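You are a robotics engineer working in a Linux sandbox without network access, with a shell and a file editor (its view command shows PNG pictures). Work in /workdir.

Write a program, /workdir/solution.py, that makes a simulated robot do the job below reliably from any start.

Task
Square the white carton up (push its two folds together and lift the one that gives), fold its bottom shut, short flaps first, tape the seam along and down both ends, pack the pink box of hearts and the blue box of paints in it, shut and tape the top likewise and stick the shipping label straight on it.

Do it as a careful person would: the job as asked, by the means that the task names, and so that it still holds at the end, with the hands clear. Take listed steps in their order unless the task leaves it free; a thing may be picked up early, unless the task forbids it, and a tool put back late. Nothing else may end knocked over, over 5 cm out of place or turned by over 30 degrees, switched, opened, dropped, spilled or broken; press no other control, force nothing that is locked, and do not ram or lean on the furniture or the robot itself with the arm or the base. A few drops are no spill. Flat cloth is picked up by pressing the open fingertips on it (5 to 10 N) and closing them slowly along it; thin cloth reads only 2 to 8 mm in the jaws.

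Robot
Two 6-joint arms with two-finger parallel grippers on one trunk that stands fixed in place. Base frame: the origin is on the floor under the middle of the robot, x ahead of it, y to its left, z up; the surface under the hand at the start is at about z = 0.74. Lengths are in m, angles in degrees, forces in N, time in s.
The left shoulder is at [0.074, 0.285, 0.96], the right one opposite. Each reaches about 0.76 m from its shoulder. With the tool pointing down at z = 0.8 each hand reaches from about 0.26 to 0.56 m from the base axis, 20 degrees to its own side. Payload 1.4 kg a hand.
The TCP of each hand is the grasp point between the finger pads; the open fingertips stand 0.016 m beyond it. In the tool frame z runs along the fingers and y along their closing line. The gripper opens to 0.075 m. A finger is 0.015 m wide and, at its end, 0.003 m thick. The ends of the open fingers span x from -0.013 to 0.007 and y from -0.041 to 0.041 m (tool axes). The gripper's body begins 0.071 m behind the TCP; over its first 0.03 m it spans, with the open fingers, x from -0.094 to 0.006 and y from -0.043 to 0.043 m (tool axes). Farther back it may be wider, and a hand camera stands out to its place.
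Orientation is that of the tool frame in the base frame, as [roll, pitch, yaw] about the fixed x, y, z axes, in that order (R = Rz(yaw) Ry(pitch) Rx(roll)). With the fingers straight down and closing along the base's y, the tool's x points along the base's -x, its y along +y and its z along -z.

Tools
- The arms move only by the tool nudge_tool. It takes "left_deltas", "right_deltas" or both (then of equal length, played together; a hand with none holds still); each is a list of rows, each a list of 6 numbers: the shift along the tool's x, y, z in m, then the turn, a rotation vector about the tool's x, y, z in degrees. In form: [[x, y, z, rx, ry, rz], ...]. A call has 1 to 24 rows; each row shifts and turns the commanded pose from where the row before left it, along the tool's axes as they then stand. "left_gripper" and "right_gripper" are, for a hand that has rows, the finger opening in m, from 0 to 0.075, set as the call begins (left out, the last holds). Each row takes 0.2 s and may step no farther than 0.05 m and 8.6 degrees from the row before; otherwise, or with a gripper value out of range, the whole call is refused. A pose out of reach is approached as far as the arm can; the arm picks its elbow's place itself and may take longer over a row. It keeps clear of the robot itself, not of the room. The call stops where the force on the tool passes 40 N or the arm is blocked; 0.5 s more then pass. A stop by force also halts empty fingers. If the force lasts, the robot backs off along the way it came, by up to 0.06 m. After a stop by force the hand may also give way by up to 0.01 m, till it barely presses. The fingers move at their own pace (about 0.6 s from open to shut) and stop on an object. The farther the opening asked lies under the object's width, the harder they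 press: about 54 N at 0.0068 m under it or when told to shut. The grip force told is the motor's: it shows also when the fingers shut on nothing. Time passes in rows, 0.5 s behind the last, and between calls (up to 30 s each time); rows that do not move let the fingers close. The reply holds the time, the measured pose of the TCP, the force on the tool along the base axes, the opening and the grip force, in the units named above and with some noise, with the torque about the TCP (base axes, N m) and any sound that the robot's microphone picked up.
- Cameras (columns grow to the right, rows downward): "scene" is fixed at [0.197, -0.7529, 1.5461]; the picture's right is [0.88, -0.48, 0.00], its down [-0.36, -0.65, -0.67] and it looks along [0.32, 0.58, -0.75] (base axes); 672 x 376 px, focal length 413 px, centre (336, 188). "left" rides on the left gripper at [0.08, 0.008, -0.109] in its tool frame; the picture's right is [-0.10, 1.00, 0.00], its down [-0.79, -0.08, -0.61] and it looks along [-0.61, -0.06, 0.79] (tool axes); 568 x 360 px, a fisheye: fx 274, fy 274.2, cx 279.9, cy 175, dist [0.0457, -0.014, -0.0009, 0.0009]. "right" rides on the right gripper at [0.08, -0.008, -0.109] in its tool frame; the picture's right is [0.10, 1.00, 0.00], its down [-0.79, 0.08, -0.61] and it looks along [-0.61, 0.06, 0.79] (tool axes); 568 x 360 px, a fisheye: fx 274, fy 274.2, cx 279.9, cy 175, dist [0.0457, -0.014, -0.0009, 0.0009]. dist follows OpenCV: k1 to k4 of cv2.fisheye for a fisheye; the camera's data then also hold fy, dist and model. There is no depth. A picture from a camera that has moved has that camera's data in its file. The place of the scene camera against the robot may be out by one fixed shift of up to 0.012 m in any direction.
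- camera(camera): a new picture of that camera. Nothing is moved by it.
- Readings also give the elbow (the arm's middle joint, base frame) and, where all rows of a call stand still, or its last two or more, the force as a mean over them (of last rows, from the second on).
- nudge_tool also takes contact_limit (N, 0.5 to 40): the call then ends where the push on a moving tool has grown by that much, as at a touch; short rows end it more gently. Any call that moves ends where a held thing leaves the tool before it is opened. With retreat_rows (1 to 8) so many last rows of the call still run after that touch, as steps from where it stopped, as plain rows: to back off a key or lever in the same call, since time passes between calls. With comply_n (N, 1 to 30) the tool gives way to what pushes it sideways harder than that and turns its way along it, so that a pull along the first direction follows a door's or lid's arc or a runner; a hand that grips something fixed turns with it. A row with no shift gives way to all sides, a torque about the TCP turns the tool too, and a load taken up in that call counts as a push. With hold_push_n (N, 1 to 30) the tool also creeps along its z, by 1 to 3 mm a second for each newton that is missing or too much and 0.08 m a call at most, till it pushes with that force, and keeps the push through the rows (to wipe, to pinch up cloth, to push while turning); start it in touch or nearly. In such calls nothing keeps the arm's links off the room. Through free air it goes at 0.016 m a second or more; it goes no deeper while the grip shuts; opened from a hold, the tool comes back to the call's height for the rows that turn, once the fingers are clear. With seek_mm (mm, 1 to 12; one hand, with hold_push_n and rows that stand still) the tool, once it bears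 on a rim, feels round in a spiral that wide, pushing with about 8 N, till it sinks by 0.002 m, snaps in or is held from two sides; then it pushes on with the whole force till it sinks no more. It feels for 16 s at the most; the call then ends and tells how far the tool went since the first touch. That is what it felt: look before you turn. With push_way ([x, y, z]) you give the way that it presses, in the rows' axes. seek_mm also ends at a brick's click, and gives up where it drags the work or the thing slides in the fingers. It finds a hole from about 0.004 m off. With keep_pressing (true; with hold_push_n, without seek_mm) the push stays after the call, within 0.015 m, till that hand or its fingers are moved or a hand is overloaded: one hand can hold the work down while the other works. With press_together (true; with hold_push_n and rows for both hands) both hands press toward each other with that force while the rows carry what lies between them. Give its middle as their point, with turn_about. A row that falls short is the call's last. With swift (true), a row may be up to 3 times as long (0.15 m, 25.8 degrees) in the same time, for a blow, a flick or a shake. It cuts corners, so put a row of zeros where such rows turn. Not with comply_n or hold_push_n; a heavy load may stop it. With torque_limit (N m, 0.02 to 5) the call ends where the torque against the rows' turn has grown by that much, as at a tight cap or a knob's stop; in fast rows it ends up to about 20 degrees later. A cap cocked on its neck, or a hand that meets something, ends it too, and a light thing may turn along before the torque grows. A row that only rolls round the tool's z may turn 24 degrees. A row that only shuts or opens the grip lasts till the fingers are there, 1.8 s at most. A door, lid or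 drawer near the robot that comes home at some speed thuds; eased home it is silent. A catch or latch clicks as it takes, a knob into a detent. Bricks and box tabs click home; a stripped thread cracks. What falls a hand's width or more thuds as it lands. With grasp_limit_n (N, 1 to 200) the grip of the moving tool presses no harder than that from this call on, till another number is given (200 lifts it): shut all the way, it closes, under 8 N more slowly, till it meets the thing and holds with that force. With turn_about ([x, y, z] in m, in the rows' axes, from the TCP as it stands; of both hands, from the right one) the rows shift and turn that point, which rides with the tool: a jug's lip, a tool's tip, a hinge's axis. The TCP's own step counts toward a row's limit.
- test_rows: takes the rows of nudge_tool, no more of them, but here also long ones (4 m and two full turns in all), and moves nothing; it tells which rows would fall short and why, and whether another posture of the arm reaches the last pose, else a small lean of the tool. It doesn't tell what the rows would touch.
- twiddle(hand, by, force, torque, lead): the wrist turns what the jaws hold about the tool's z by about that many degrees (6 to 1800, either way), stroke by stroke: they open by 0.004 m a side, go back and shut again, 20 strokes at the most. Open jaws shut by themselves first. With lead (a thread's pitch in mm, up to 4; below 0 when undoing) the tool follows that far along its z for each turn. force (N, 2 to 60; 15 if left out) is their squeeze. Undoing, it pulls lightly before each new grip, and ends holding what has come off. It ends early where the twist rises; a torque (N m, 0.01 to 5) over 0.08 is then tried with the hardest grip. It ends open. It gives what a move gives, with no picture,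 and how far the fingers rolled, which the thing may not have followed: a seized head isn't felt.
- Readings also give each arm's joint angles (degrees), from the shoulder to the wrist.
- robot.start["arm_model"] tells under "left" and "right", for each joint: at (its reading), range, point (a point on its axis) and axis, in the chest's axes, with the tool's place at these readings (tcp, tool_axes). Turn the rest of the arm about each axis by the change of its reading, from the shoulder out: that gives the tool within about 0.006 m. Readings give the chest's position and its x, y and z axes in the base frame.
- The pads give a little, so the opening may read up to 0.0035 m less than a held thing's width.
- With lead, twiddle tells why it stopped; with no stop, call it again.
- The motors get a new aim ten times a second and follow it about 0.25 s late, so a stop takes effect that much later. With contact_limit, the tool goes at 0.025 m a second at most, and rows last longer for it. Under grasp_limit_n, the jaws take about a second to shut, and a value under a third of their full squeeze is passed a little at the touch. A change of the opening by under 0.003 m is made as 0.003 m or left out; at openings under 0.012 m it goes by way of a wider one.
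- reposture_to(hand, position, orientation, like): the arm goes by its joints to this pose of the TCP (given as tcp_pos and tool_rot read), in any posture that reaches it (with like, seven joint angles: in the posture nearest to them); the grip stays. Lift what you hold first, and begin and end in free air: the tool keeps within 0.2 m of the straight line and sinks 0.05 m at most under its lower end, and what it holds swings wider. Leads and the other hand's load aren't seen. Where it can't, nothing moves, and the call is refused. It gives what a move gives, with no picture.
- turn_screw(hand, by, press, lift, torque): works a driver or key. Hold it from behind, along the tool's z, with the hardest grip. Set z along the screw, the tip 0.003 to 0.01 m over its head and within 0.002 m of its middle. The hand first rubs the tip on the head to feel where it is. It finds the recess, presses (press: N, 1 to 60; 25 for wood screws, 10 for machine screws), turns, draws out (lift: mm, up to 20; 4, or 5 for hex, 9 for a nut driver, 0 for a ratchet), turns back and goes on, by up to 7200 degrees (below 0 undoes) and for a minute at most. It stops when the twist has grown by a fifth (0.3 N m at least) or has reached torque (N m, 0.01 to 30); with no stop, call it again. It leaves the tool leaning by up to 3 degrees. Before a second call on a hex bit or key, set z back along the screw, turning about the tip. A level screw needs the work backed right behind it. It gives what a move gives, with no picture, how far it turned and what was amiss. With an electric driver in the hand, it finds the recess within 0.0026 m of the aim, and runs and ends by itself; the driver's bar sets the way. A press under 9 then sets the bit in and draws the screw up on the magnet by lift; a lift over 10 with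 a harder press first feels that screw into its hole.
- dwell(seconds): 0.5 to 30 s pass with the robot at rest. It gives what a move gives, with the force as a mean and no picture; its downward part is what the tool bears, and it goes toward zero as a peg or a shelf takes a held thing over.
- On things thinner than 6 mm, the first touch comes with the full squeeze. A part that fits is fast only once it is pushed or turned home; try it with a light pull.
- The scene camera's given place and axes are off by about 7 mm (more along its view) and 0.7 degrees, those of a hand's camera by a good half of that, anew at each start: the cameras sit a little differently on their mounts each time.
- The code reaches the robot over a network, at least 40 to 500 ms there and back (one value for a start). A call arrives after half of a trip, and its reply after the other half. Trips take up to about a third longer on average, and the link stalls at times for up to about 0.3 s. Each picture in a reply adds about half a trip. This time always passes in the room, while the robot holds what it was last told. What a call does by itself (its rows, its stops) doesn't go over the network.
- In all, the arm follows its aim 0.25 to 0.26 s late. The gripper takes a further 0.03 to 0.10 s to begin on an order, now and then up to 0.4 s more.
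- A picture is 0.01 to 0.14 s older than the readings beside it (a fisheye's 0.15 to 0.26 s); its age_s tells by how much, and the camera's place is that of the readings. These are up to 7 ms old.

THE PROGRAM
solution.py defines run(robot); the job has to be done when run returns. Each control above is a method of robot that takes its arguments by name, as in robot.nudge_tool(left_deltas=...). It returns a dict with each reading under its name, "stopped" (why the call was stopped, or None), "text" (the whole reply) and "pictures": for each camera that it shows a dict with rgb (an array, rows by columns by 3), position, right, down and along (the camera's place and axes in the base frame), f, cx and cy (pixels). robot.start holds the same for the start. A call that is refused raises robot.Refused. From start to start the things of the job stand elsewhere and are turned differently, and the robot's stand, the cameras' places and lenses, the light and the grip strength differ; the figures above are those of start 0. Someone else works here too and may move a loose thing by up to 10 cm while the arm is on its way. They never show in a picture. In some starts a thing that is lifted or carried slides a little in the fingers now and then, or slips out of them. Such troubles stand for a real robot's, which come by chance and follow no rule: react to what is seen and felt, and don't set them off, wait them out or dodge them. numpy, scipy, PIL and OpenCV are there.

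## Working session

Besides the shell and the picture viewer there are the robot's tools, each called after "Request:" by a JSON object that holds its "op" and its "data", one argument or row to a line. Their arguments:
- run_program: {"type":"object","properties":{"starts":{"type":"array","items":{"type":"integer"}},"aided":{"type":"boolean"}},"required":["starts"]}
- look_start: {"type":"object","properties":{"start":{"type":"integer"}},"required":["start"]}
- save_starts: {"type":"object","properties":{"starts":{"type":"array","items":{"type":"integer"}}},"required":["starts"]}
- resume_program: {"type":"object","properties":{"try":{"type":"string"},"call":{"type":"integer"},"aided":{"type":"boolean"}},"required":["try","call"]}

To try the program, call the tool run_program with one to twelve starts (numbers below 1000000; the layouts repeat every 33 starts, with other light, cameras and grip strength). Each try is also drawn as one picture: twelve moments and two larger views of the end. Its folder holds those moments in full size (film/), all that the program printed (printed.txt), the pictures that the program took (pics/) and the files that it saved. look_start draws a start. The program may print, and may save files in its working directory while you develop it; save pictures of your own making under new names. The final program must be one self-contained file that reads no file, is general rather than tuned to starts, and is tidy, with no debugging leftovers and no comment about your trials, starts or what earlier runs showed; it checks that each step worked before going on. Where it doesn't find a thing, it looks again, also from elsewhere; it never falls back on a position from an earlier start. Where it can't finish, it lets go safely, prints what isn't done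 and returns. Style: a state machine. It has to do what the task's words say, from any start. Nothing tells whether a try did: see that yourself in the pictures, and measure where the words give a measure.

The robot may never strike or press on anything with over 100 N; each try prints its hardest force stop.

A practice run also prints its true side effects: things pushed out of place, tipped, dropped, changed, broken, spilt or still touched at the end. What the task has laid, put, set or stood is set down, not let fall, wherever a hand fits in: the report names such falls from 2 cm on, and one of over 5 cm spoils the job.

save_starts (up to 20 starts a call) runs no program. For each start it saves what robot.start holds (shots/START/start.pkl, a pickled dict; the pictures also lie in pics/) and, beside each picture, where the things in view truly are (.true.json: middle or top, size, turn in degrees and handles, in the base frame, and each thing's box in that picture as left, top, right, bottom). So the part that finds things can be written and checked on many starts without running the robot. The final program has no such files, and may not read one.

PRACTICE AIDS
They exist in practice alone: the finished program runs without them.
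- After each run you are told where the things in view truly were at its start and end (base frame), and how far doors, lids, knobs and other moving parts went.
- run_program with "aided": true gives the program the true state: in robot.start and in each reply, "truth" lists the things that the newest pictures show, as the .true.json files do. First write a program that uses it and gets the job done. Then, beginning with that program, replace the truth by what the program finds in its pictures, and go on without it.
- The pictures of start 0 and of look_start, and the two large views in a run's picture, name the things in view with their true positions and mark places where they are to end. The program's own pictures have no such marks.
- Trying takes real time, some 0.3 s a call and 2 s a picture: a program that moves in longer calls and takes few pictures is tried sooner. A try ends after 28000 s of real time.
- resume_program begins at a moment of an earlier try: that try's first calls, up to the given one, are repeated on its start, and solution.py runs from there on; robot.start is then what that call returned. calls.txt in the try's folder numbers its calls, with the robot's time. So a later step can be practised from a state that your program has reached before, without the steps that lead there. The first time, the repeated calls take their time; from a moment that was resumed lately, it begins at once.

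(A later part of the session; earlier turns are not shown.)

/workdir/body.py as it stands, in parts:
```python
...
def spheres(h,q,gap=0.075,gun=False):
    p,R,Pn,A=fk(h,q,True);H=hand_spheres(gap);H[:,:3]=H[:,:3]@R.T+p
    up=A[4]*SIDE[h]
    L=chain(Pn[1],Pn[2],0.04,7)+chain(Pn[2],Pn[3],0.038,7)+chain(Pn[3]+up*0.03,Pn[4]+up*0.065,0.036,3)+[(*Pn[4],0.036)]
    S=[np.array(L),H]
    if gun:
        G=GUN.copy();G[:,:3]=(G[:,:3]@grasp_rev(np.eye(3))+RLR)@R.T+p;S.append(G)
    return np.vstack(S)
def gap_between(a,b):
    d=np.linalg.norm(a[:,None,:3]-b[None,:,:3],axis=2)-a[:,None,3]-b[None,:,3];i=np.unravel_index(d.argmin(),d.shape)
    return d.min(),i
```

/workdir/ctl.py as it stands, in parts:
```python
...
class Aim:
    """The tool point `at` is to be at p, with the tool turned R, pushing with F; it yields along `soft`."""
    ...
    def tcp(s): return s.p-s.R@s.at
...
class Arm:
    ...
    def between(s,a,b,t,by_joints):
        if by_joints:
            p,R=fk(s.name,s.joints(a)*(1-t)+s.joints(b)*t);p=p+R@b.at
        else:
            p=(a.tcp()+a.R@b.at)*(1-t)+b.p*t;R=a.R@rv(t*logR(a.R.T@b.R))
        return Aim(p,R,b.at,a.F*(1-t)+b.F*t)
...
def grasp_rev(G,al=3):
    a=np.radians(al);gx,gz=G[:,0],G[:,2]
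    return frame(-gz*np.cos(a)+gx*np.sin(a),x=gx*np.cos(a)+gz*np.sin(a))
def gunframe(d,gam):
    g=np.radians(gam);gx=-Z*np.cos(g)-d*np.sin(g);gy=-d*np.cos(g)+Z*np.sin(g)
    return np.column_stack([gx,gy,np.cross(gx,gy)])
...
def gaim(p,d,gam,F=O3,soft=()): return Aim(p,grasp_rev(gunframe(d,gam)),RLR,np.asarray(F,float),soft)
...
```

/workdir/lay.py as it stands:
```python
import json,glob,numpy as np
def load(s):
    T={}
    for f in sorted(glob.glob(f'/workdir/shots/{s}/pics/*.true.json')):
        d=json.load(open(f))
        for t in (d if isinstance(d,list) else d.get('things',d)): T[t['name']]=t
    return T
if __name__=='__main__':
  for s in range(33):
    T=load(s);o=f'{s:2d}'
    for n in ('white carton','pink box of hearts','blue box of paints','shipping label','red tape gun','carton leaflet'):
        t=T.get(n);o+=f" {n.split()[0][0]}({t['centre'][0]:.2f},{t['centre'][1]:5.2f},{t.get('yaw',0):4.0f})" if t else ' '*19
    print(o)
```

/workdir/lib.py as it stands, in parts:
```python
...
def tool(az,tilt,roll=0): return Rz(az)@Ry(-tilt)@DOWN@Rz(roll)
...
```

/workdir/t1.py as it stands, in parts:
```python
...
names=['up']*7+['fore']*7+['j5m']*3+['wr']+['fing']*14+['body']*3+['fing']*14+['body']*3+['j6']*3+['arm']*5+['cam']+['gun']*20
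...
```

```bash
cd /workdir && cat steps.py lib.py body.py
```

```text
from ctl import *
U=P(0,-1,0)
def ways(*a): return {h:[x[h] for x in a] for h in SIDE}
def clamp(m,u,th,beta,roll,out=0.0,F=0):
    v=np.cross(Z,u);o={};b=np.radians(beta);a=np.radians(th)
    for h in SIDE:
        n=u*SIDE[h];e=v*np.cos(a)-Z*np.sin(a)
        R=frame(n*np.cos(b)+e*np.sin(b),x=e*np.cos(b)-n*np.sin(b))@Rz(-SIDE[h]*roll)
        o[h]=Aim(m-n*(0.104+out),R,TIP,n*F+Z*0.35*(F>0))
    return o
def shove(b,m,u,m2,u2):
    k=(75,38,20)
    b.travel(**clamp(m+Z*0.02,u,*k,0.04),grip={'left':0.0,'right':0.0})
    b.move(**clamp(m,u,*k,0.01));b.move(**clamp(m,u,*k,0,5),gain=0)
    b.move(**clamp(m2,u2,*k,0,5),gain=0,step=0.015,tag='drag')
    b.move(**clamp(m2,u2,*k,0.025),free=True)
def flip(b,m,u,top=0.895):
    K=lambda t: (48+14*t,15,-20+152*t)
    b.travel(**clamp(m+Z*0.01,u,50,25,-10,0.025),grip={'left':0.0,'right':0.0},tag='pre')
    b.move(2,**clamp(m,u,*K(0),0.01),tag='near')
    b.move(**clamp(m,u,*K(0),0.0,3),gain=0,tag='touch')
    b.move(**clamp(m,u,*K(0),0.0,7),gain=0,tag='clamp')
    w=np.linalg.norm(b.left.point()-b.right.point())/2-0.104;hi=m*[1,1,0]+Z*top;lo=hi+Z*(0.812-top)
    b.move(**clamp(hi,u,*K(0),w,7),gain=0,step=0.015,tag='lift')
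    for T in np.linspace(0,1,21)[1:].reshape(4,5):
        b.move(**ways(*[clamp(hi,u,*K(t),w,7) for t in T]),gain=0,tag='turned')
    b.snap('scene')
    b.move(**clamp(lo+Z*0.015,u,*K(1),w,7),gain=0,step=0.015,tag='low')
    b.move(**clamp(lo-Z*0.008,u,*K(1),w,7),gain=0,tag='down')
    b.move(**clamp(lo,u,*K(1),0.01),free=True,tag='ease')
    b.move(**ways(clamp(lo,u,*K(1),0.03),clamp(lo+Z*0.05,u,62,28,100,0.05),clamp(lo+Z*0.10,u,70,40,20,0.07)),free=True,tag='off');b.snap('scene')
def outward(h,p,az,tilt):
    d=unit((p-P(0.06,0.3*SIDE[h],0))*[1,1,0]);return rv(np.cross(d,Z)*np.radians(tilt))@tool(az,0)
def pick(b,look,top):
    for attempt in range(3):
        p,az=look();a=Aim(P(p[0],p[1],top-0.004),tool(az,0),O3)
        b.travel(left=a.by(Z*0.07).but(R=outward('left',p,az,6)),grip={'left':0.075});b.move(left=a.by(Z*0.035))
        if np.linalg.norm((look()[0]-p)[:2])<0.006: break
    b.move(2,left=a,tag='at')
    print(b.grip(left=0.0,limit=15))
    b.left.weight=0.7;b.move(left=a.by(Z*0.06).but(R=outward('left',p,az,6)),free=True,tag='up')
def put(b,p,az,top):
    a=Aim(P(p[0],p[1],top-0.004),tool(az,0),O3)
    b.travel(left=a.by(Z*0.06));b.move(left=a.by(Z*0.01));b.move(left=a,gain=0,tag='put');b.left.weight=0
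    b.grip(left=0.075);b.move(left=a.by(Z*0.07),free=True)
def pack(b,c,u,top):
    az=azim(u);v=np.cross(Z,u);p=c*[1,1,0]-u*0.022
    A=lambda z,t,lean: Aim(p+Z*z,outward('left',p,0,t)@tool(0,0).T@tool(az,-lean),O3)
    b.travel(left=[Aim(P(0.36,0.25,0.965),tool(az/2,15),O3),A(0.965,20,0)]);b.move(left=A(0.965,20,0),tag='over');b.snap('left')
    b.move(left=[A(0.92,12,0),A(0.88,6,2),A(top+0.03,1,7)],step=0.015,tag='in');b.move(left=A(top,1,7),gain=0,tag='down')
    b.left.weight=0;b.grip(left=min(0.075,b.left.gap+0.016));b.snap('left')
    b.move(left=[A(0.88,6,2),A(0.92,12,0),A(0.965,20,0)],step=0.02,free=True,tag='out')
OTHER={'left':'right','right':'left'}
def pad(R,d,gap): return TIP+P(0,np.sign(-d@R[:,1])*gap/2,0)
def padpush(b,h,hinge,d,R,a1,gap=0.06,r=0.05,F=4.5,tag='p'):
    AT=pad(R,d,gap);o=OTHER[h];hold=b.arms[o].aim
    def at(a,r,F=0):
        a=np.radians(a);return Aim(hinge+r*(np.sin(a)*d+np.cos(a)*Z),R,AT,F*(np.cos(a)*d-np.sin(a)*Z))
    b.move(**{h:Aim(hinge-d*0.02+Z*0.052,R,AT)},grip={h:gap},tag=tag+'pre')
    for A in np.array_split(np.linspace(0,a1,13),3):
        b.move(**{h:[at(a,r,F*min(1,0.3+a/30)) for a in A],o:[hold.but(F=hold.F-d*3*np.clip(min(a/15,np.cos(np.radians(a))*1.2),0,1)) for a in A]},gain=0.3,tag=(tag,round(A[-1])))
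    p=b.arms[h].point(AT)
    b.move(**{h:[Aim(p+Z*0.02,R,AT),Aim(p*[1,1,0]+Z*(hinge[2]+0.06),R,AT)],o:hold},free=True,tag=tag+'rel')
def shortflaps(b,where):
    c,u,v=where();phi=azim(u)
    RR=tool(phi+90,28);RL=rv(-v*np.radians(22))@tool(phi+90,20);far=c+u*0.102-Z*0.004;near=c-u*0.102-Z*0.004
    b.travel(right=Aim(far+Z*0.10,RR),left=Aim(near+Z*0.10-u*0.02,RL,pad(RL,u,0.06)),grip={'left':0.06,'right':0.06})
    b.move(2,right=Aim(far+Z*0.035,RR));print(b.grip(right=0.0))
    b.move(right=Aim(far+Z*0.035,RR,F=-Z*3),gain=0,tag='pinch')
    padpush(b,'left',near,u,RL,112,tag='near')
    c,u,v=where();near=c-u*0.102-Z*0.004;far=c+u*0.102-Z*0.004
    b.move(left=[Aim(near-u*0.04+Z*0.05,RL),Aim(near-u*0.025-Z*0.015,RL)],grip={'left':0.0},free=True)
    b.move(left=Aim(near-u*0.004-Z*0.015,RL),tag='stop')
    b.move(right=Aim(far+Z*0.045,RR),gain=0,grip={'right':0.06},still=4)
    padpush(b,'right',far,-u,RR,112,tag='far')
    b.move(left=[Aim(near-u*0.03-Z*0.01,RL),Aim(near-u*0.05+Z*0.06,RL)],right=Aim(far+u*0.04+Z*0.09,RR),free=True,tag='off')
def rollaim(c,u,h,lam,g,ins=0.035,ip=0.014,z=0,F=0,soft=False,tilt=68):
    lam=max(lam,15*(h=='right'));s=SIDE[h];e=-s;v=np.cross(Z,u);R0=tool(azim(s*u)+0.15*lam*(h=='left'),tilt);R=rv(R0[:,2]*np.radians(lam))@R0
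    d=ins/np.sin(np.radians(tilt));at=P(0.007,np.sign(-s*v@R0[:,1])*g/2,0.016-d)
    return Aim(c+e*u*0.1+s*v*(0.071-ip)+Z*(z-0.002+0.008*np.sin(np.radians(lam))),R,at,-Z*F,[Z] if soft else ())
def longflaps(b,where):
    c,u,v=where()
    A=lambda *a,**k: {h:rollaim(c,u,h,*a,**k) for h in SIDE}
    pre=A(0,0.05,ip=0.025,z=0.045)
    b.travel(**{h:a.back(0.075) for h,a in pre.items()},grip={h:0.05 for h in SIDE});b.move(**{h:a.back(0.06) for h,a in pre.items()},tag='pre')
    b.move(**pre,tag='in')
    b.move(**A(0,0.05,ip=0.025,F=3),gain=0.3)
    b.move(**A(0,0.05,ip=0.025,F=7,soft=True),tag='down',gain=0.5)
    b.move(**A(0,0.022,F=7,soft=True),grip={h:0.022 for h in SIDE},tag='close',gain=0.5)
    for lam in (20,40,58,76): b.move(**A(lam,0.022,F=7,soft=True),tag=lam,gain=0.4)
    b.left.bias[:]=0
    b.move(left=A(45,0.03,F=4,soft=True)['left'],grip={'left':0.03},gain=0.3,tag='unroll')
    b.move(left=A(10,0.05,ip=0.03,z=0.005)['left'],grip={'left':0.05},gain=0.3,tag='unroll')
    b.move(left=Aim(c-u*0.06+v*0.04+Z*0.056,tool(azim(u),60,-16)),grip={'left':0.075},free=True,tag='up')
    c2,u2,v2=where();R=tool(azim(u2),55);p=c2-u2*0.03
    b.move(left=Aim(p+Z*0.054,R@Rz(-16)),gain=0.5,tag='over')
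    for z,F,k in ((0.04,2,-6),(0.028,4,0)): b.move(left=Aim(p+Z*z,R@Rz(k),F=-Z*F),gain=0.5,tag=z)
    b.right.bias[:]=0
    b.move(right=A(76,0.034,F=2,soft=True)['right'],grip={'right':0.034},gain=0,tag='ropen')
    b.move(right=A(76,0.034,z=0.003)['right'].back(0.06),free=True,tag='rout')
    for z,F in ((0.016,8),(0.006,11)): b.move(left=Aim(p+Z*z,R,F=-Z*F),grip={'left':0.06},gain=0.5,tag=z)
    b.move(left=Aim(c2,R,F=-Z*11,soft=[Z]),grip={'left':0.045},gain=0.5)
    b.move(left=Aim(c2,R,F=-Z*15,soft=[Z]),gain=0.5,tag='hold')
def takegun(b,p2,yaw):
    G2=Rz(yaw);g=Aim(p2,grasp_rev(G2),O3);r=b.right
    b.travel(right=g.by(Z*0.1),grip={'right':0.06});b.move(right=g.by(Z*0.035));b.move(2,right=g,tag='rev')
    print(b.grip(right=0.0,limit=200));r.weight=4.5;r.cg=g.R.T@G2@P(0.075,0.02,0)
    b.move(right=g.by(Z*0.12),free=True)
def putgun(b,p2,yaw):
    r=b.right;g=Aim(p2,grasp_rev(Rz(yaw)),O3)
    b.travel(right=g.by(Z*0.12));b.move(2,right=g.by(Z*0.012));r.weight=1;b.move(right=g,gain=0);r.weight=0
    b.grip(right=0.06);b.move(right=g.by(Z*0.1),free=True)
def tape(b,where):
    c,u,v=where();d=-u;r=b.right;l=b.left;z0=c[2];phi=azim(u)
    A=lambda a,z,g,F=O3,soft=(): gaim(c+u*a+Z*z,d,g,F,soft)
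    rol=lambda: np.array([u,v,Z])@(r.point(RLR)-c)
    b.travel(right=A(0.2,0.03,-15));b.move(2,right=A(0.135,-0.05,-15),tag='pre')
    b.move(right=A(0.122,-0.05,-15))
    b.move(right=A(0.115,-0.05,-15,d*4),gain=0.3,tag='touch')
    for z in (-0.03,-0.014): b.move(right=A(0.115,z,-15,d*4,[u]),gain=0.5,tag=z)
    a=rol()[0]
    b.move(right=A(a,-0.012,-15,d*1.5),gain=0.5,tag='ease')
    for i in range(4):
        b.move(right=A(a,0.018,-15,Z*1),gain=0.7,tag='up')
        if rol()[2]>0.014: break
    b.move(right=A(a-0.02,0.018,-15,d*1),gain=0.5,tag='over')
    b.move(right=A(a-0.025,0.015,-15,-Z*10),gain=0.3,tag='on')
    b.move(right=A(0.06,0.015,-12,d*1.5-Z*10,[Z]),gain=0.5,tag='top')
    h=l.here();l.aim=h
    W=[Aim(P(0.32,0.45,0.98),tool(25,40)),Aim(P(0.42,0.40,z0+0.25),tool(10,68)),Aim(c+P(0.05,0.16,0.26),tool(-30,68)),Aim(c-v*0.03+Z*0.13,tool(phi+42,52,-20)),Aim(c-v*0.035+Z*0.02,tool(phi+44,35,-32))]
    b.move(left=[h.by(Z*0.02),h.by(Z*0.04-u*0.15)],free=True)
    b.travel(left=W[0],grip={'left':0.04},tag='away')
    for a,g in ((0.03,-5),(-0.005,5),(-0.035,20),(-0.06,38),(-0.078,56),(-0.086,72)): b.move(right=A(a,0.015,g,d*1.5-Z*(10 if g<50 else 7),[Z]),gain=0.5,tag=a)
    b.travel(left=W[1:],tag='over')
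    b.move(2,left=W[-1].by(-Z*0.02).but(F=-Z*14),gain=0.3,tag='hold')
    b.snap('scene')
    z1=rol()[2]
    for a in np.arange(-0.094,-0.132,-0.006):
        b.move(right=A(a,z1,72,d*1-Z*5),gain=0,tag=round(a,3))
        if rol()[2]<z1-0.005: break
    a=rol()[0]
    for z in (-0.005,-0.02,-0.035,-0.05,-0.058): b.move(right=A(a,z,72,-Z*1.5+u*4.5,[u]),gain=0.4,tag=z)
    b.move(right=A(rol()[0],-0.058,72),gain=0.3,tag='ease')
    b.travel(left=W[::-1],step=0.03,tag='away')
    a=rol()[0];b.heard=[]
    for g in (60,50,42,34,26):
        b.move(right=A(a-0.003,-0.058,g),gain=0.5,tag=g)
        if 'snap' in ''.join(b.heard): break
    b.move(right=[A(a-0.02,-0.05,g),A(a-0.02,0.06,g)],tag='off')
    b.travel(right=[A(0,0.07,10),A(0.2,0.05,-10)])
import numpy as np, cv2, pickle, json, os
from kin import *
np.set_printoptions(precision=4,suppress=True,linewidth=200)
KP=np.array([80,80,80,10,10,10.]);Z=np.array([0,0,1.])
def P(*a): return np.array(a,float)
def tool(az,tilt,roll=0): return Rz(az)@Ry(-tilt)@DOWN@Rz(roll)
TIP=P(-0.003,0,0.016)
def tip(p,R,at=TIP): return (np.asarray(p,float)-R@at,R)
def truth(r): return {t['name']:t for t in r.get('truth',[])}
def brief(r):
    T=truth(r);o=[]
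    for n,t in T.items():
        if 'now' in t:
            w=n.split()
            if len(w)>4 and abs(t['now'])<1.5: continue
            if len(w)==4 and w[2]!='back': continue
            o.append(w[2][0].upper()+(w[3][0] if len(w)>4 else 'W')+'=%.0f'%t['now'])
    s=' '.join(sorted(o,key=lambda a:(a[1],a[0])))
    for n in ('white carton',):
        if n in T: t=T[n];s+=f" |{t['centre']} y{t['yaw']:.0f} t{t['tilt']}"
    return s
def loaded(h,pose,F,at=TIP):
    "the command under which the tool stands at pose and pushes with F at the tool point `at`"
    q,m=ik(h,*pose);F=np.asarray(F,float)
    W=np.r_[F,np.cross(pose[1]@np.asarray(at,float),F)]
    return fk(h,q+np.degrees(jac(h,q).T@W/KP))
def wrench(b,h,at=TIP):
    "force that the tool exerts at a point, from the joints' deflection"
    q=b.q(h);tau=KP*np.radians(ik(h,*b.cmd[h])[0]-q);J=jac(h,q);r=b.pose(h)[1]@np.asarray(at,float)
    Jp=J[:3]+np.cross(J[3:].T,r).T;w=1/np.array([0.4,1.5,1.2,0.15,0.1,0.1])
    return np.linalg.lstsq(Jp.T*w[:,None],tau*w,rcond=None)[0]
class Bot:
    def __init__(s,robot,resume=None):
        s.r=robot; s.last=robot.start; s.n=0; s.mem={}
        if resume:
            f=open(f'/workdir/runs/{resume[0]}/log.pkl','rb');s.n=resume[1]
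            while True:
                e=pickle.load(f)
                if e['n']==s.n: break
            s.cmd=e['cmd'];s.last=e['last'];s.mem=e['mem']
        else: s.cmd={h:s.pose(h) for h in SIDE}
    def log(s,pic=None):
        s.n+=1
        with open('log.pkl','ab') as f: pickle.dump(dict(n=s.n,cmd=s.cmd,last={k:v for k,v in s.last.items() if k!='pictures'},mem=s.mem,pic=pic),f)
    def pose(s,h): return np.array(s.last[h+'_tcp_pos']),rpy(s.last[h+'_tool_rot'])
    def tip(s,h,at=TIP): p,R=s.pose(h);return p+R@at
    def force(s,h): return np.array(s.last[h+'_contact_force'])
    def q(s,h): return np.array(s.last[h+'_joint angles'])[[0,1,3,4,5,6]]
    def rows(s,h,way,n):
        p,R=s.cmd[h];out=[]
        for (p1,R1),k in zip(way,n):
            p0,Ra=p,R;w=logR(Ra.T@R1)
            for i in range(1,k+1):
                pn=p0+(np.asarray(p1)-p0)*i/k;Rn=Ra@rv(w*i/k)
                out.append((list(R.T@(pn-p))+list(np.degrees(logR(R.T@Rn))),pn,Rn));p,R=pn,Rn
        return out
    def go(s,left=None,right=None,step=0.04,turn=8,grip=None,still=2,tag=None,**kw):
        W={h:(w if isinstance(w,list) else [w]) for h,w in (('left',left),('right',right)) if w is not None}
        m=len(next(iter(W.values())));n=[1]*m
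        for h,way in W.items():
            p,R=s.cmd[h]
            for i,(p1,R1) in enumerate(way):
                n[i]=max(n[i],int(np.ceil(np.linalg.norm(p1-p)/step)),int(np.ceil(np.degrees(np.linalg.norm(logR(R.T@R1)))/turn)));p,R=np.asarray(p1),R1
        RW={h:s.rows(h,way,n) for h,way in W.items()}
        for h in RW:
            RW[h]+= [([0]*6,)+RW[h][-1][1:]]*still
            q,mm=min((ik(h,r[1],r[2]) for r in RW[h]),key=lambda a:a[1])
            if mm<0: raise RuntimeError(f'!! reach {h} {mm:.1f} {q.round()} {tag}')
        N=sum(n)+still
        for a in range(0,N,24):
            args={h+'_deltas':[[float(x) for x in r[0]] for r in RW[h][a:a+24]] for h in RW}
            if grip:
                for h,g in grip.items(): args[h+'_gripper']=g
            s.last=s.r.nudge_tool(**args,**kw)
            for h in RW: s.cmd[h]=RW[h][a:a+24][-1][1:]
            odd=[l for l in s.last['text'].split('\n') if not l.startswith(('left_','right_','time_s','chest','left joints','right joints','stops so'))]
            if odd: print('   >>',odd)
            if s.last['stopped']:
                for h in RW: s.cmd[h]=s.pose(h)
            s.log()
            if s.last['stopped']: break
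        if tag is not None: s.rep(tag,W)
        return s.last['stopped']
    def grip(s,tag=None,**g):
        kw={k:g.pop(k) for k in list(g) if k not in SIDE}
        s.go(**{h:s.cmd[h] for h in g},grip=g,still=0,tag=tag,**kw)
        return [s.last[h+'_finger_gap'] for h in g]
    def rep(s,tag,hands=SIDE):
        print(f"#{s.n} {tag}",' '.join(f"{h[0]}{s.tip(h).round(3)} F{wrench(s,h).round(1)}" for h in hands),brief(s.last))
    def fix(s,left=None,right=None,n=2,tag=None,**kw):
        A={h:a for h,a in (('left',left),('right',right)) if a is not None}
        for i in range(n):
            W={}
            for h,(p,R) in A.items():
                pm,Rm=s.pose(h);pc,Rc=s.cmd[h]
                W[h]=(pc+(p-pm),R@Rm.T@Rc)
            s.go(**W,tag=tag if i==n-1 else None,**kw)
    def dwell(s,t,tag=None):
        s.last=s.r.dwell(seconds=t);s.log()
        if tag: s.rep(tag)
    def snap(s,*cams):
        for cam in cams:
            r=s.r.camera(camera=cam)
            pic=r['pictures'][cam]
            if 'truth' in r: s.last=dict(s.last,truth=r['truth'])
            s.log(dict({k:v for k,v in pic.items() if k!='rgb'},cam=cam))
        return pic
CAP=np.array([3,4.5,4,14,12,10.])
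class Aim:
    "a tool point `at` is to be at p with the tool turned R; it pushes with F and yields along `soft`"
    def __init__(s,p,R,at=TIP,F=(0,0,0),soft=(),W=0,cg=TIP): s.W=W;s.cg=cg;s.p=np.asarray(p,float);s.R=R;s.at=np.asarray(at,float);s.F=np.asarray(F,float);s.soft=soft
    def q(s,b,h):
        p=s.p.copy()
        for n in s.soft: p+=n*((b.tip(h,s.at)-p)@n)
        return ik(h,p-s.R@s.at,s.R)[0]
    def ff(s,h,q): return np.degrees(jac(h,q).T@np.r_[s.F+s.W*Z,np.cross(s.R@s.at,s.F)+np.cross(s.R@s.cg,s.W*Z)]/KP)
def servo(b,n=1,gain=0.8,tag=None,reset=(),step=0.02,**A):
    B=b.mem.setdefault('bias',{})
    for h in reset: B[h]=np.zeros(6)
    kw={k:A.pop(k) for k in list(A) if k not in SIDE}
    for i in range(n):
        W={}
        for h,a in A.items():
            q=a.q(b,h);W[h]=fk(h,q+a.ff(h,q)+B.setdefault(h,np.zeros(6)))
        st=b.go(**W,step=step,still=1,**kw)
        for h,a in A.items():
            B[h]=np.clip(B[h]+gain*(a.q(b,h)-ik(h,*b.pose(h))[0]),-CAP,CAP)
        if st: break
    if tag is not None:
        b.rep(tag,A)
        print('     err',' '.join(f"{h[0]}{((b.tip(h,a.at)-a.p)*1000).round()} {np.degrees(np.linalg.norm(logR(a.R.T@b.pose(h)[1]))):.0f}d" for h,a in A.items()))
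    return st
from ctl import *
def chain(a,b,r,n): return [(*(np.asarray(a)+(np.asarray(b)-np.asarray(a))*t),r) for t in np.linspace(0,1,n)]
def hand_spheres(gap):
    S=[]
    for s in (1,-1):
        S+=chain((0,s*(gap/2+0.002),0.011),(0,s*(gap/2+0.008),-0.055),0.008,7)+chain((-0.012,s*(gap/2+0.003),-0.002),(-0.065,s*(gap/2+0.008),-0.06),0.008,7)
        for x in (-0.012,-0.044,-0.076): S+=[(x,s*0.026,-0.086,0.021)]
    S+=chain((-0.044,0,-0.11),(-0.044,0,-0.17),0.036,3)+chain((0.01,0,-0.125),(0.07,0,-0.12),0.008,5)+[(0.087,0,-0.118,0.02)]
    return np.array(S)
GUN=np.array(chain((-0.28,0.029,0),(-0.18,0.029,0),0.02,5)+[(-0.107+0.026*np.cos(a),0.06+0.026*np.sin(a),0,0.034) for a in np.arange(6)*1.047]+chain((0,0,-0.014),(0,0,0.014),0.015,3)+[(-0.04,0.012,0,0.028)])
def spheres(h,q,gap=0.075,gun=False):
    p,R,Pn,A=fk(h,q,True);H=hand_spheres(gap);H[:,:3]=H[:,:3]@R.T+p
    up=A[4]*SIDE[h]
    L=chain(Pn[1],Pn[2],0.04,7)+chain(Pn[2],Pn[3],0.038,7)+chain(Pn[3]+up*0.03,Pn[4]+up*0.065,0.036,3)+[(*Pn[4],0.036)]
    S=[np.array(L),H]
    if gun:
        G=GUN.copy();G[:,:3]=(G[:,:3]@grasp_rev(np.eye(3))+RLR)@R.T+p;S.append(G)
    return np.vstack(S)
def gap_between(a,b):
    d=np.linalg.norm(a[:,None,:3]-b[None,:,:3],axis=2)-a[:,None,3]-b[None,:,3];i=np.unravel_index(d.argmin(),d.shape)
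    return d.min(),i
```

```bash
cd /workdir && cat t1.py t2.py reach.py dry.py solution.py | head -150; cat cam.py; ls runs | tail -5
```

```text
from body import *
import pickle
def logs(run):
    f=open(f'runs/{run}/log.pkl','rb');L={}
    while True:
        try: e=pickle.load(f);L[e['n']]=e
        except EOFError: return L
names=['up']*7+['fore']*7+['j5m']*3+['wr']+['fing']*14+['body']*3+['fing']*14+['body']*3+['j6']*3+['arm']*5+['cam']+['gun']*20
if __name__=='__main__':
  for run,ns in (('056_start18',(370,371,372,374,379,383,384)),('050_start18',(163,164,165,166,168,175,178))):
    L=logs(run)
    for n in ns:
        A=L[n]['arms'];l,r=A['left'],A['right']
        sl,sr=spheres('left',l.q,l.gap),spheres('right',r.q,0.02,True);d,(i,j)=gap_between(sl,sr)
        print(n,l.q.round(),r.q.round(),round(d*1000),names[i],sl[i,:3].round(2),names[j],sr[j,:3].round(2))
import glob,json,cv2,numpy as np
from cam import *
from kin import *
ims=[]
for f in sorted(glob.glob('runs/049_start18/pics/*right.png')):
    pic=json.load(open(f[:-3]+'json'));pic={k:np.array(v) if isinstance(v,list) else v for k,v in pic.items()};im=cv2.imread(f)
    res=0.0002;X,Y=np.meshgrid(np.arange(-0.07,0.045,res),np.arange(0.07,-0.05,-res))
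    Pn=np.stack([X+0.135,Y-0.045,np.zeros_like(X)],-1)@Rz(64).T+[0.374,-0.469,0.769]
    uv=project(pic,Pn).astype(np.float32);o=cv2.remap(im,uv[...,0],uv[...,1],cv2.INTER_CUBIC)
    o=(255*(o/255.)**0.6).astype(np.uint8)
    for x in np.arange(-0.06,0.05,0.01):
        for y in np.arange(-0.04,0.07,0.01): cv2.circle(o,(int((x+0.07)/res),int((0.07-y)/res)),2 if abs(x)<1e-6 or abs(y)<1e-6 else 1,(0,255,0),-1)
    ims.append(np.vstack([o,cv2.resize(im,(o.shape[1],364))]))
cv2.imwrite('v/m.png',np.hstack(ims))
from exp import *
def M(h,poses): return min(ik(h,*p)[1] for p in poses)
def closing(c,phi):
    u=Rz(phi)[:,0];v=np.cross(Z,u);o={}
    R=tool(phi+90,30);o['S1']=M('right',[tip(c+u*0.1+Z*z,R) for z in (0.0,0.09)])
    R=rv(-v*np.radians(22))@tool(phi+90,20);o['S2']=M('left',[tip(c-u*a+Z*z,R) for a,z in ((0.1,0.1),(0.02,-0.03))])
    for h,e,s in (('left',-1,1),('right',1,-1)):
        o['L'+h[0]]=M(h,[poseof(rollaim2(c,u,e,s,l,68,0.022,ins=i,z=z,yaw=-l*0.15*(h=='left'))) for l,i,z in ((0,-0.03,0.07),(0,0.035,0),(82,0.035,0),(82,-0.02,0.02))])
    R=tool(phi,55);o['H']=M('left',[tip(c-u*a+Z*z,R) for a,z in ((0.03,0),(0.03,0.06),(0.065,0))])
    return o
def taping(c,phi,al,L):
    u=Rz(phi)[:,0];o={};at=grasp_rev(np.eye(3),al).T@P(L,-0.029,0)
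    G=lambda p,g:(lambda R:(p-R@at,R))(grasp_rev(gunframe(-u,g),al))
    o['T1']=M('right',[G(c+u*0.125+Z*z,-15) for z in (-0.055,0.02)])
    o['T2']=M('right',[G(c+u*a+Z*0.015,g) for a,g in ((0.1,-15),(0,0),(-0.1,55))])
    ps=[G(c-u*0.125+Z*z,g) for z,g in ((0.0,60),(-0.06,60),(-0.06,30))]
    o['T3']=M('right',ps)
    o['wx']=min((p-R@[0.044,0,0.1663])[0] for p,R in ps)*100-5
    return o
if __name__=='__main__':
  for al,L in ((20,0.219),(20,0.19),(0,0.195),(35,0.19)):
    print('al',al,L)
    for phi in (-60,-70,-80,-90):
        best=[]
        for x in np.arange(0.34,0.54,0.02):
            for y in np.arange(-0.25,0.05,0.025):
                o={}
                for z in (0.914,0.844):
                    for k,m in {**closing(P(x,y,z),phi),**taping(P(x,y,z),phi,al,L)}.items(): o[k]=min(m,o.get(k,99))
                best.append((min(o.values()),x,y,o))
        best.sort(key=lambda a:-a[0])
        for m,x,y,o in best[:2]: print(phi,f'{x:.2f} {y:.3f}',' '.join(f'{k}={a:.0f}' for k,a in o.items()))
"dry run of solution.py on a robot that follows its rows exactly (truth stays as it is)"
import sys,os,pickle,numpy as np,runpy,io,contextlib
sys.path.insert(0,'/workdir')
from kin import *
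os.environ['DRY']='1'
import lib
class Mock:
    class Refused(Exception): pass
    def __init__(s,start): s.start=start;s.last=dict(start);s.pose=None
    def sync(s,b): s.last=dict(b.last);s.pose=dict(b.cmd)
    def nudge_tool(s,**a):
        for h in SIDE:
            p,R=s.pose[h]
            for r in a.get(h+'_deltas',[]): p=p+R@r[:3];R=R@rv(np.radians(r[3:]))
            s.pose[h]=(p,R);q=ik(h,p,R)[0]
            s.last.update({h+'_tcp_pos':list(p),h+'_tool_rot':list(Rot.from_matrix(R).as_euler('xyz',degrees=True)),h+'_joint angles':list(np.insert(q,2,0))})
            if h+'_gripper' in a: s.last[h+'_finger_gap']=a[h+'_gripper']
        s.last.update(stopped=None,text='time_s');return dict(s.last)
    def dwell(s,seconds): return dict(s.last)
    def camera(s,camera): return {'pictures':{camera:{}}}
init=lib.Bot.__init__
def init2(s,robot,*a,**k): init(s,robot,*a,**k);robot.sync(s)
lib.Bot.__init__=init2
lib.Bot.log=lambda s,pic=None: setattr(s,'n',s.n+1)
import ctl
rinit=ctl.Rig.__init__
def rinit2(s,robot,*a,**k):
    rinit(s,robot,*a,**k);robot.last=dict(s.last);robot.pose={h:x.cmd for h,x in s.arms.items()}
ctl.Rig.__init__=rinit2
ctl.Rig.log=lambda s,pic=None: setattr(s,'n',s.n+1)
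st=pickle.load(open(f'shots/{sys.argv[1] if len(sys.argv)>1 else 18}/start.pkl','rb'))
from lay import load
st['truth']=list(load(int(sys.argv[1]) if len(sys.argv)>1 else 18).values())
out=io.StringIO()
try:
    with contextlib.redirect_stdout(out): runpy.run_path('solution.py')['run'](Mock(st))
    print('dry ok')
except Exception as e:
    import traceback;print(out.getvalue()[-300:]);print(''.join(traceback.format_exception(e)[-4:]))
import sys; sys.path.insert(0,'/workdir')
from steps import *
def run(robot):
    b=Rig(robot,('054_start18',240));r=b.right;l=b.left
    st=[P(0.376,0,0.844),-88]
    def where():
        if not DRY: b.snap('scene')
        c,u,v=cframe(b,'top',st)
        if not DRY and 'white carton back top flap' not in truth(b.last): print('guess')
        return c*[1,1,0]+Z*0.844,u,v
    c,u,v=where()
    for name,top,p,az in (('pink box of hearts',0.79,P(0.326,0.359,0),2),('blue box of paints',0.825,P(0.488,0.243,0),8)):
        b.travel(left=Aim(p+Z*0.88,outward('left',p,az,12)),grip={'left':0.075})
        def look():
            if DRY: return p,az
            b.snap('left','scene');t=truth(b.last)[name];print(t['centre']);return P(*t['centre']),(t['yaw']%180)-90
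        pick(b,look,top=0.78 if top<0.8 else 0.775);pack(b,c,u,top)
        if not DRY: print(truth(b.last).get(name,{}).get('centre'))
        b.travel(left=Aim(P(0.36,0.25,0.95),tool(-40,20,0)))
    b.travel(right=Aim(P(0.38,-0.26,0.90),tool(40,45,0)),left=Aim(P(0.40,0.2,0.90),tool(-65,50,0)))
    shove(b,c-Z*0.035,u,P(0.40,-0.07,0.809),Rz(-88)[:,0]);st[0]=P(0.4,-0.07,0.844)
    b.move(left=l.aim.by(Z*0.14+P(0,0.03,0)),right=r.aim.by(Z*0.14-P(0,0.03,0)),free=True)
    shortflaps(b,where);b.snap('left')
    longflaps(b,where);b.snap('left')
    takegun(b,P(0.36,-0.53,0.769),65);tape(b,where);putgun(b,P(0.36,-0.53,0.769),65)
    b.travel(left=Aim(P(0.40,0.10,0.90),tool(-85,45)),grip={'left':0.075});b.snap('left','scene')
import numpy as np,cv2
def axes(pic): return np.array([pic['right'],pic['down'],pic['along']],float)
def project(pic,P):
    c=(np.asarray(P,float)-pic['position'])@axes(pic).T
    if pic.get('model')=='fisheye':
        r=np.hypot(c[...,0],c[...,1])+1e-12; t=np.arctan2(r,c[...,2]); k=pic['dist'];t2=t*t
        s=t*(1+t2*(k[0]+t2*(k[1]+t2*(k[2]+t2*k[3]))))/r
        s=np.where(t<1.5,s,1e3)
        return np.stack([pic['cx']+pic['f']*s*c[...,0],pic['cy']+pic['fy']*s*c[...,1]],-1)
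    z=np.maximum(c[...,2],1e-3)
    return np.stack([pic['cx']+pic['f']*c[...,0]/z,pic['cy']+pic['f']*c[...,1]/z],-1)
def rays(pic,uv):
    uv=np.asarray(uv,float)
    x=(uv[...,0]-pic['cx'])/pic['f'];y=(uv[...,1]-pic['cy'])/pic.get('fy',pic['f'])
    if pic.get('model')=='fisheye':
        d=np.hypot(x,y)+1e-12;t=d.copy();k=pic['dist']
        for _ in range(8):
            t2=t*t;t=d/(1+t2*(k[0]+t2*(k[1]+t2*(k[2]+t2*k[3]))))
        c=np.stack([np.sin(t)*x/d,np.sin(t)*y/d,np.cos(t)],-1)
    else:
        c=np.stack([x,y,np.ones_like(x)],-1);c/=np.linalg.norm(c,axis=-1,keepdims=True)
    return c@axes(pic)
def onz(pic,uv,z):
    d=rays(pic,uv);return pic['position']+d*((z-pic['position'][2])/d[...,2:3])
def topview(pic,z=0.74,x=(0.1,1.0),y=(-0.8,0.6),res=0.004):
    X,Y=np.meshgrid(np.arange(x[1],x[0],-res),np.arange(y[1],y[0],-res),indexing='ij')
    uv=project(pic,np.stack([X,Y,np.full_like(X,z)],-1)).astype(np.float32)
    return cv2.remap(pic['rgb'],uv[...,0],uv[...,1],cv2.INTER_LINEAR)
052_start18
053_start18
054_start18
055_start18
056_start18
```

```bash
cd /workdir && cat > t3.py <<'E'
from body import *
from steps import *
def right_path(c,az,z0,al=3):
    u=Rz(az)[:,0];c=P(*c,z0)
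    out=[]
    for a,z,g in ((0.135,-0.05,-15),(0.115,0.018,-15),(0.06,0.015,-12),(0.03,.015,-5),(-0.005,.015,5),(-0.035,.015,20),(-0.06,.015,38),(-0.078,.015,56),(-0.086,.015,72),(-0.115,0,72),(-0.115,-0.058,72),(-0.118,-0.058,40)):
        A=gaim(c+u*a+Z*z,-u,g);out.append(ik('right',A.tcp(),A.R))
    return out
for az in (-88,-75,-60,-50,-40):
    print('az',az)
    for cx in (0.38,0.42,0.46,0.50,0.54):
        row=[]
        for cy in (-0.05,-0.1,-0.15,-0.2,-0.25):
            m=99;body=9;xx=9
            for z0 in (0.844,0.914):
                for q,mm in right_path((cx,cy),az,z0):
                    m=min(m,mm);S=spheres('right',q,0.022,True)[9:]
                    d=np.hypot(np.maximum(S[:,0]-0.15,0),np.maximum(S[:,2]-0.85,0))-S[:,3];body=min(body,d.min())
                    xx=min(xx,(np.linalg.norm(S[:,:3]-[0.08,0.3,0.96],axis=1)-S[:,3]-0.05).min())
            row.append('%4.0f %4.0f %4.0f'%(m,body*1e3,xx*1e3))
        print(cx,' | '.join(row))
E
python3 t3.py
```

```text
az -88
0.38    3   20   36 |    3   18   52 |    6   17   82 |   11   15  120 |   12   13  162
0.42   -3   31   75 |   11   44   88 |   13   42  113 |   18   40  146 |   14   37  184
0.46   -9   40  111 |   14   72  126 |   21   74  146 |   25   71  175 |   17   68  210
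0.5  -17   53  143 |    5   84  162 |   26  101  182 |   28  102  207 |   21  101  238
0.54  -26   67  172 |   -4   74  192 |   17  118  216 |   31  128  241 |   26  130  269
az -75
0.38   13    3   -3 |   15    3   39 |   18    3   85 |    8    3  133 |   -1    3  174
0.42   22    5   26 |   23    5   61 |   19    4  103 |   10    4  147 |    0    4  194
0.46   24   22   60 |   28   21   89 |   21   19  125 |   12   17  166 |    3   15  210
0.5   18   51   97 |   30   49  120 |   23   47  152 |   14   44  189 |    6   41  230
0.54   11   76  135 |   33   81  154 |   27   79  182 |   18   75  216 |   10   72  253
az -60
0.38   21  -18   11 |   11  -18   55 |    2  -18  101 |   -8  -18  141 |  -19  -18  184
0.42   21    3   37 |   12    3   74 |    2    3  117 |   -7    3  163 |  -18    3  205
0.46   22    3   67 |   13    3  100 |    3    3  137 |   -6    3  179 |  -16    3  224
0.5   24    7   89 |   14    6  130 |    5    5  163 |   -3    4  201 |  -13    3  243
0.54   26   29  116 |   17   27  154 |    8   25  193 |   -0   22  227 |   -9   18  265
az -50
0.38   10  -20   19 |    1  -20   60 |   -9  -20  106 |  -21  -20  153 |  -36  -20  202
0.42   10  -16   50 |    0  -16   83 |  -10  -16  123 |  -21  -16  167 |  -37  -16  213
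0.46   10    3   70 |    1    3  112 |   -9    3  147 |  -20    3  187 |  -34    3  230
0.5   11    3   95 |    2    3  134 |   -7    3  175 |  -18    3  211 |  -30    3  251
0.54   13    9  126 |    4    7  159 |   -4    6  197 |  -14    4  238 |  -24    3  275
az -40
0.38   -2  -20   42 |  -12  -20   91 |  -23  -20  141 |  -39  -20  191 |  -63  -20  241
0.42   -2  -18   53 |  -13  -18  100 |  -25  -18  148 |  -42  -18  196 |  -68  -18  245
0.46   -2   -8   76 |  -12   -8  117 |  -24   -8  161 |  -41   -8  207 |  -66   -8  255
0.5   -1    3  104 |  -11    3  140 |  -22    3  180 |  -37    2  223 |  -57    2  269
0.54    1    3  137 |   -8    2  167 |  -19    2  204 |  -31    2  244 |  -46    2  286
```

```bash
cd /workdir && cat > plan.py <<'E'
"kinematic evaluation of steps: joint margins and clearances"
import os;os.environ['DRY']='1'
from body import *
from steps import *
from t1 import names
class Plan:
    def __init__(s,L=None,R=None,clear=True):
        s.arms={h:Arm(h) for h in SIDE};s.left,s.right=s.arms.values();s.rec=[];s.heard=[];s.clear=clear
        for h,a in (('left',L or Aim(P(0.32,0.35,0.98),tool(0,30))),('right',R or Aim(P(0.32,-0.35,0.98),tool(0,30)))): s.set(h,a);s.arms[h].gap=0.06
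    def set(s,h,a):
        x=s.arms[h];x.aim=a;x.p,x.R=a.tcp(),a.R;x.q,x.m=ik(h,x.p,x.R)
    def move(s,n=1,left=None,right=None,by_joints=False,grip=None,tag=None,**k):
        W={h:w if isinstance(w,list) else [w] for h,w in (('left',left),('right',right)) if w is not None}
        for h,g in (grip or {}).items(): s.arms[h].gap=g
        for k in range(max(map(len,W.values()))):
            prev={h:s.arms[h].aim for h in W};nxt={h:w[min(k,len(w)-1)] for h,w in W.items()}
            m=1 if not s.clear else max(1,int(max(np.linalg.norm(prev[h].tcp()-nxt[h].tcp()) for h in W)/0.04))
            for j in range(1,m+1):
                for h in W: s.set(h,s.arms[h].between(prev[h],nxt[h],j/m,by_joints) if j<m else nxt[h])
                d,i=(gap_between(*[spheres(h,a.q,a.gap,a.weight>2) for h,a in s.arms.items()]) if s.clear else (9,(0,0)))
                s.rec.append((tag,s.left.m if 'left' in W else 99,s.right.m if 'right' in W else 99,d,names[i[0]],names[i[1]],s.left.q,s.right.q))
    def travel(s,**k): s.move(by_joints=True,**k)
    def grip(s,tag=None,limit=None,**g):
        for h,x in g.items(): s.arms[h].gap=x
        return ''
    def snap(s,*a): pass
    def dwell(s,t): pass
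    def worst(s): return min(r[1] for r in s.rec),min(r[2] for r in s.rec),min(r[3] for r in s.rec)*1e3
def at(x,y,az,z): return lambda: (P(x,y,z),Rz(az)[:,0],Rz(az)[:,1])
E
cat > t3.py <<'E'
from plan import *
import io,contextlib
for f in (shortflaps,longflaps):
  for az in (-90,-84):
    print(f.__name__,az)
    for x in (0.38,0.41,0.44,0.47):
        row=[]
        for y in (0.0,-0.03,-0.06,-0.09):
            o=[]
            for z in (0.914,0.844):
                b=Plan(clear=False)
                with contextlib.redirect_stdout(io.StringIO()): f(b,at(x,y,az,z))
                o.append('%3.0f %3.0f'%b.worst()[:2])
            row.append(' / '.join(o))
        print(x,' | '.join(row))
E
python3 t3.py; python3 - <<'E'
import sys;sys.path.insert(0,'/workdir')
from lay import load
import numpy as np
T=load(0);print(list(T))
print(sorted(round(load(s)[[k for k in load(s) if 'leaf' in k][0]]['centre'][0]-0.45,2) for s in range(33) if any('leaf' in k for k in load(s))))
E
```

```text
shortflaps -90
0.38  31  27 /  47  43 |  32  28 /  48  44 |  32  30 /  48  46 |  31  31 /  47  47
0.41  30  26 /  46  42 |  30  28 /  46  44 |  30  30 /  46  46 |  28  31 /  45  47
0.44  28  25 /  44  41 |  28  27 /  44  43 |  26  29 /  43  45 |  18  30 /  35  46
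0.47  25  18 /  42  35 |  22  26 /  39  42 |  15  28 /  32  44 |   8  29 /  24  45
shortflaps -84
0.38  33  29 /  42  44 |  33  30 /  45  46 |  33  31 /  48  47 |  32  32 /  48  48
0.41  32  28 /  48  44 |  32  30 /  48  46 |  32  31 /  48  47 |  30  32 /  47  48
0.44  30  26 /  47  43 |  30  28 /  46  44 |  29  30 /  46  46 |  21  31 /  38  47
0.47  28  20 /  44  36 |  25  26 /  43  43 |  18  28 /  35  44 |  11  29 /  27  45
longflaps -90
0.38   6  20 /   6  20 |  11  18 /  11  20 |  16   4 /  16  20 |  19  -7 /  19   7
0.41   4  20 /   4  20 |  10  18 /  10  20 |  14   5 /  14  20 |  17  -6 /  17   9
0.44   3  20 /   3  20 |   8  18 /   8  20 |  12   5 /  12  20 |  16  -6 /  16   9
0.47   2  20 /   2  20 |   7  16 /   7  20 |  11   4 /  11  18 |  14  -7 /  14   7
longflaps -84
0.38  14  16 /  14  20 |  18   3 /  18  18 |  22  -8 /  22   7 |  24 -16 /  24  -2
0.41  12  14 /  12  20 |  16   2 /  16  17 |  20  -8 /  20   6 |  23 -16 /  23  -2
0.44  11  11 /  11  20 |  15  -0 /  15  14 |  19 -10 /  19   4 |  21 -18 /  21  -4
0.47  10   8 /  10  20 |  14  -3 /  14  11 |  17 -13 /  17   1 |  20 -21 /  20  -7
['white carton', 'pink box of hearts', 'white carton inside', 'blue box of paints', 'shipping label', 'white carton front bottom flap', 'white carton left bottom flap', 'white carton left wall', 'white carton back bottom flap', 'white carton back wall', 'white carton left top flap', 'white carton front top flap', 'white carton back top flap', 'red tape gun', 'label feeder', 'carton leaflet']
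[0.28, 0.28, 0.29, 0.3]
```

```bash
cd /workdir && cat > t3.py <<'E'
from body import *
from steps import *
PATH=((0.135,-0.05,-15),(0.115,0.018,-15),(0.06,0.015,-12),(0.03,.015,-5),(-0.005,.015,5),(-0.035,.015,20),(-0.06,.015,38),(-0.078,.015,56),(-0.086,.015,72),(-0.115,0,72),(-0.115,-0.058,72),(-0.118,-0.058,40))
def right_path(c,az,z0,al=3,L=0.192):
    u=Rz(az)[:,0];c=P(*c,z0);at=grasp_rev(np.eye(3),al).T@P(L,-0.029,0)
    out=[]
    for a,z,g in PATH:
        A=Aim(c+u*a+Z*z,grasp_rev(gunframe(-u,g),al),at);out.append(ik('right',A.tcp(),A.R))
    return out
if __name__=='__main__':
 for al in (10,0,-10,-20,-30):
  for az in (-90,):
    print('al',al,'az',az)
    for cx in (0.42,0.44,0.46,0.48):
        row=[]
        for cy in (-0.02,-0.04,-0.06,-0.1):
            m=99;body=9;xx=9
            for z0 in (0.844,0.914):
                for k,(q,mm) in enumerate(right_path((cx,cy),az,z0,al)):
                    if mm<m: m=mm;w=(k,z0,q.round())
                    S=spheres('right',q,0.022,False)[9:]
                    d=np.hypot(np.maximum(S[:,0]-0.15,0),np.maximum(S[:,2]-0.85,0))-S[:,3];body=min(body,d.min())
                    xx=min(xx,(np.linalg.norm(S[:,:3]-[0.08,0.3,0.96],axis=1)-S[:,3]-0.05).min())
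            row.append('%4.0f(%2d) %4.0f %4.0f'%(m,w[0],body*1e3,xx*1e3))
            if cy==-0.04: ww=w
        print(cx,' | '.join(row),ww)
E
python3 t3.py
```

```text
al 10 az -90
0.42  -35( 9)   52   76 |  -25( 9)   51   82 |  -16( 9)   50   88 |    3( 9)   71   99 (9, 0.914, array([ 72.,  81.,  14.,  15., 171., -53.]))
0.44  -37( 9)   52   93 |  -28( 9)   52   99 |  -18( 9)   52  106 |    0( 9)   73  119 (9, 0.914, array([ 70.,  82.,  14.,  11., 169., -56.]))
0.46  -40( 9)   55  110 |  -31( 9)   55  116 |  -21( 9)   56  122 |   -3( 9)   58  135 (9, 0.914, array([ 68.,  82.,  14.,   9., 168., -58.]))
0.48  -43( 9)   59  125 |  -34( 9)   60  131 |  -25( 9)   61  137 |   -7( 9)   64  151 (9, 0.914, array([ 67.,  82.,  14.,   7., 166., -60.]))
al 0 az -90
0.42  -18(10)   29   76 |   -8(10)   28   82 |    1(10)   40   87 |    7( 0)   48   98 (10, 0.844, array([ 72.,  98.,  14., -22., 162., -72.]))
0.44  -21(10)   33   94 |  -11(10)   33  100 |   -2(10)   34  106 |   11( 0)   62  116 (10, 0.844, array([ 70.,  98.,  14., -22., 160., -72.]))
0.46  -24(10)   38  110 |  -15(10)   39  116 |   -6(10)   40  123 |   13(10)   74  135 (10, 0.844, array([ 68.,  98.,  14., -21., 158., -72.]))
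0.48  -28(10)   44  125 |  -19(10)   46  132 |  -10(10)   47  138 |    8(10)   81  154 (10, 0.844, array([ 67.,  98.,  14., -21., 157., -72.]))
al -10 az -90
0.42  -14( 0)   16   80 |  -14( 0)   32   84 |  -14( 0)   36   89 |  -13( 0)   37  106 (0, 0.844, array([  13.,   10.,  171., -102.,  105.,   13.]))
0.44  -11( 0)   22   98 |  -11( 0)   35  103 |  -11( 0)   49  108 |  -11( 0)   53  124 (0, 0.844, array([ 12.,  13., 167., -99., 104.,  13.]))
0.46  -12(10)   29  116 |   -9( 0)   30  122 |   -9( 0)   58  127 |   -9( 0)   67  142 (0, 0.844, array([ 11.,  15., 162., -97., 103.,  13.]))
0.48  -15(10)   37  131 |   -7( 0)   38  138 |   -7( 0)   58  147 |   -7( 0)   79  160 (0, 0.844, array([ 10.,  17., 158., -95., 102.,  13.]))
al -20 az -90
0.42  -45( 0)   27   87 |  -45( 0)   31   94 |  -46( 0)   32  102 |  -46( 0)   34  124 (0, 0.844, array([  15.,   33.,  169., -133.,  109.,    9.]))
0.44  -39( 0)   35  106 |  -40( 0)   44  112 |  -40( 0)   47  120 |  -40( 0)   48  140 (0, 0.844, array([  14.,   32.,  165., -128.,  108.,    9.]))
0.46  -35( 0)   24  125 |  -35( 0)   54  131 |  -35( 0)   59  138 |  -35( 0)   63  157 (0, 0.844, array([  13.,   32.,  161., -123.,  107.,   10.]))
0.48  -30( 0)   33  142 |  -31( 0)   58  149 |  -31( 0)   70  157 |  -31( 0)   77  174 (0, 0.844, array([  12.,   32.,  156., -119.,  106.,   10.]))
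al -30 az -90
0.42  -66( 0)   22  103 |  -67( 0)   21  112 |  -67( 0)   20  122 |  -67( 0)   20  147 (0, 0.844, array([  17.,   51.,  163., -155.,  112.,    4.]))
0.44  -60( 0)   38  121 |  -60( 0)   37  129 |  -61( 0)   36  139 |  -61( 0)   35  162 (0, 0.844, array([  15.,   48.,  159., -148.,  111.,    5.]))
0.46  -54( 0)   52  140 |  -55( 0)   54  147 |  -55( 0)   53  156 |  -55( 0)   52  178 (0, 0.844, array([  14.,   47.,  155., -143.,  110.,    6.]))
0.48  -49( 0)   57  157 |  -50( 0)   68  165 |  -50( 0)   71  174 |  -49( 0)   70  194 (0, 0.844, array([  13.,   46.,  151., -138.,  109.,    6.]))
```

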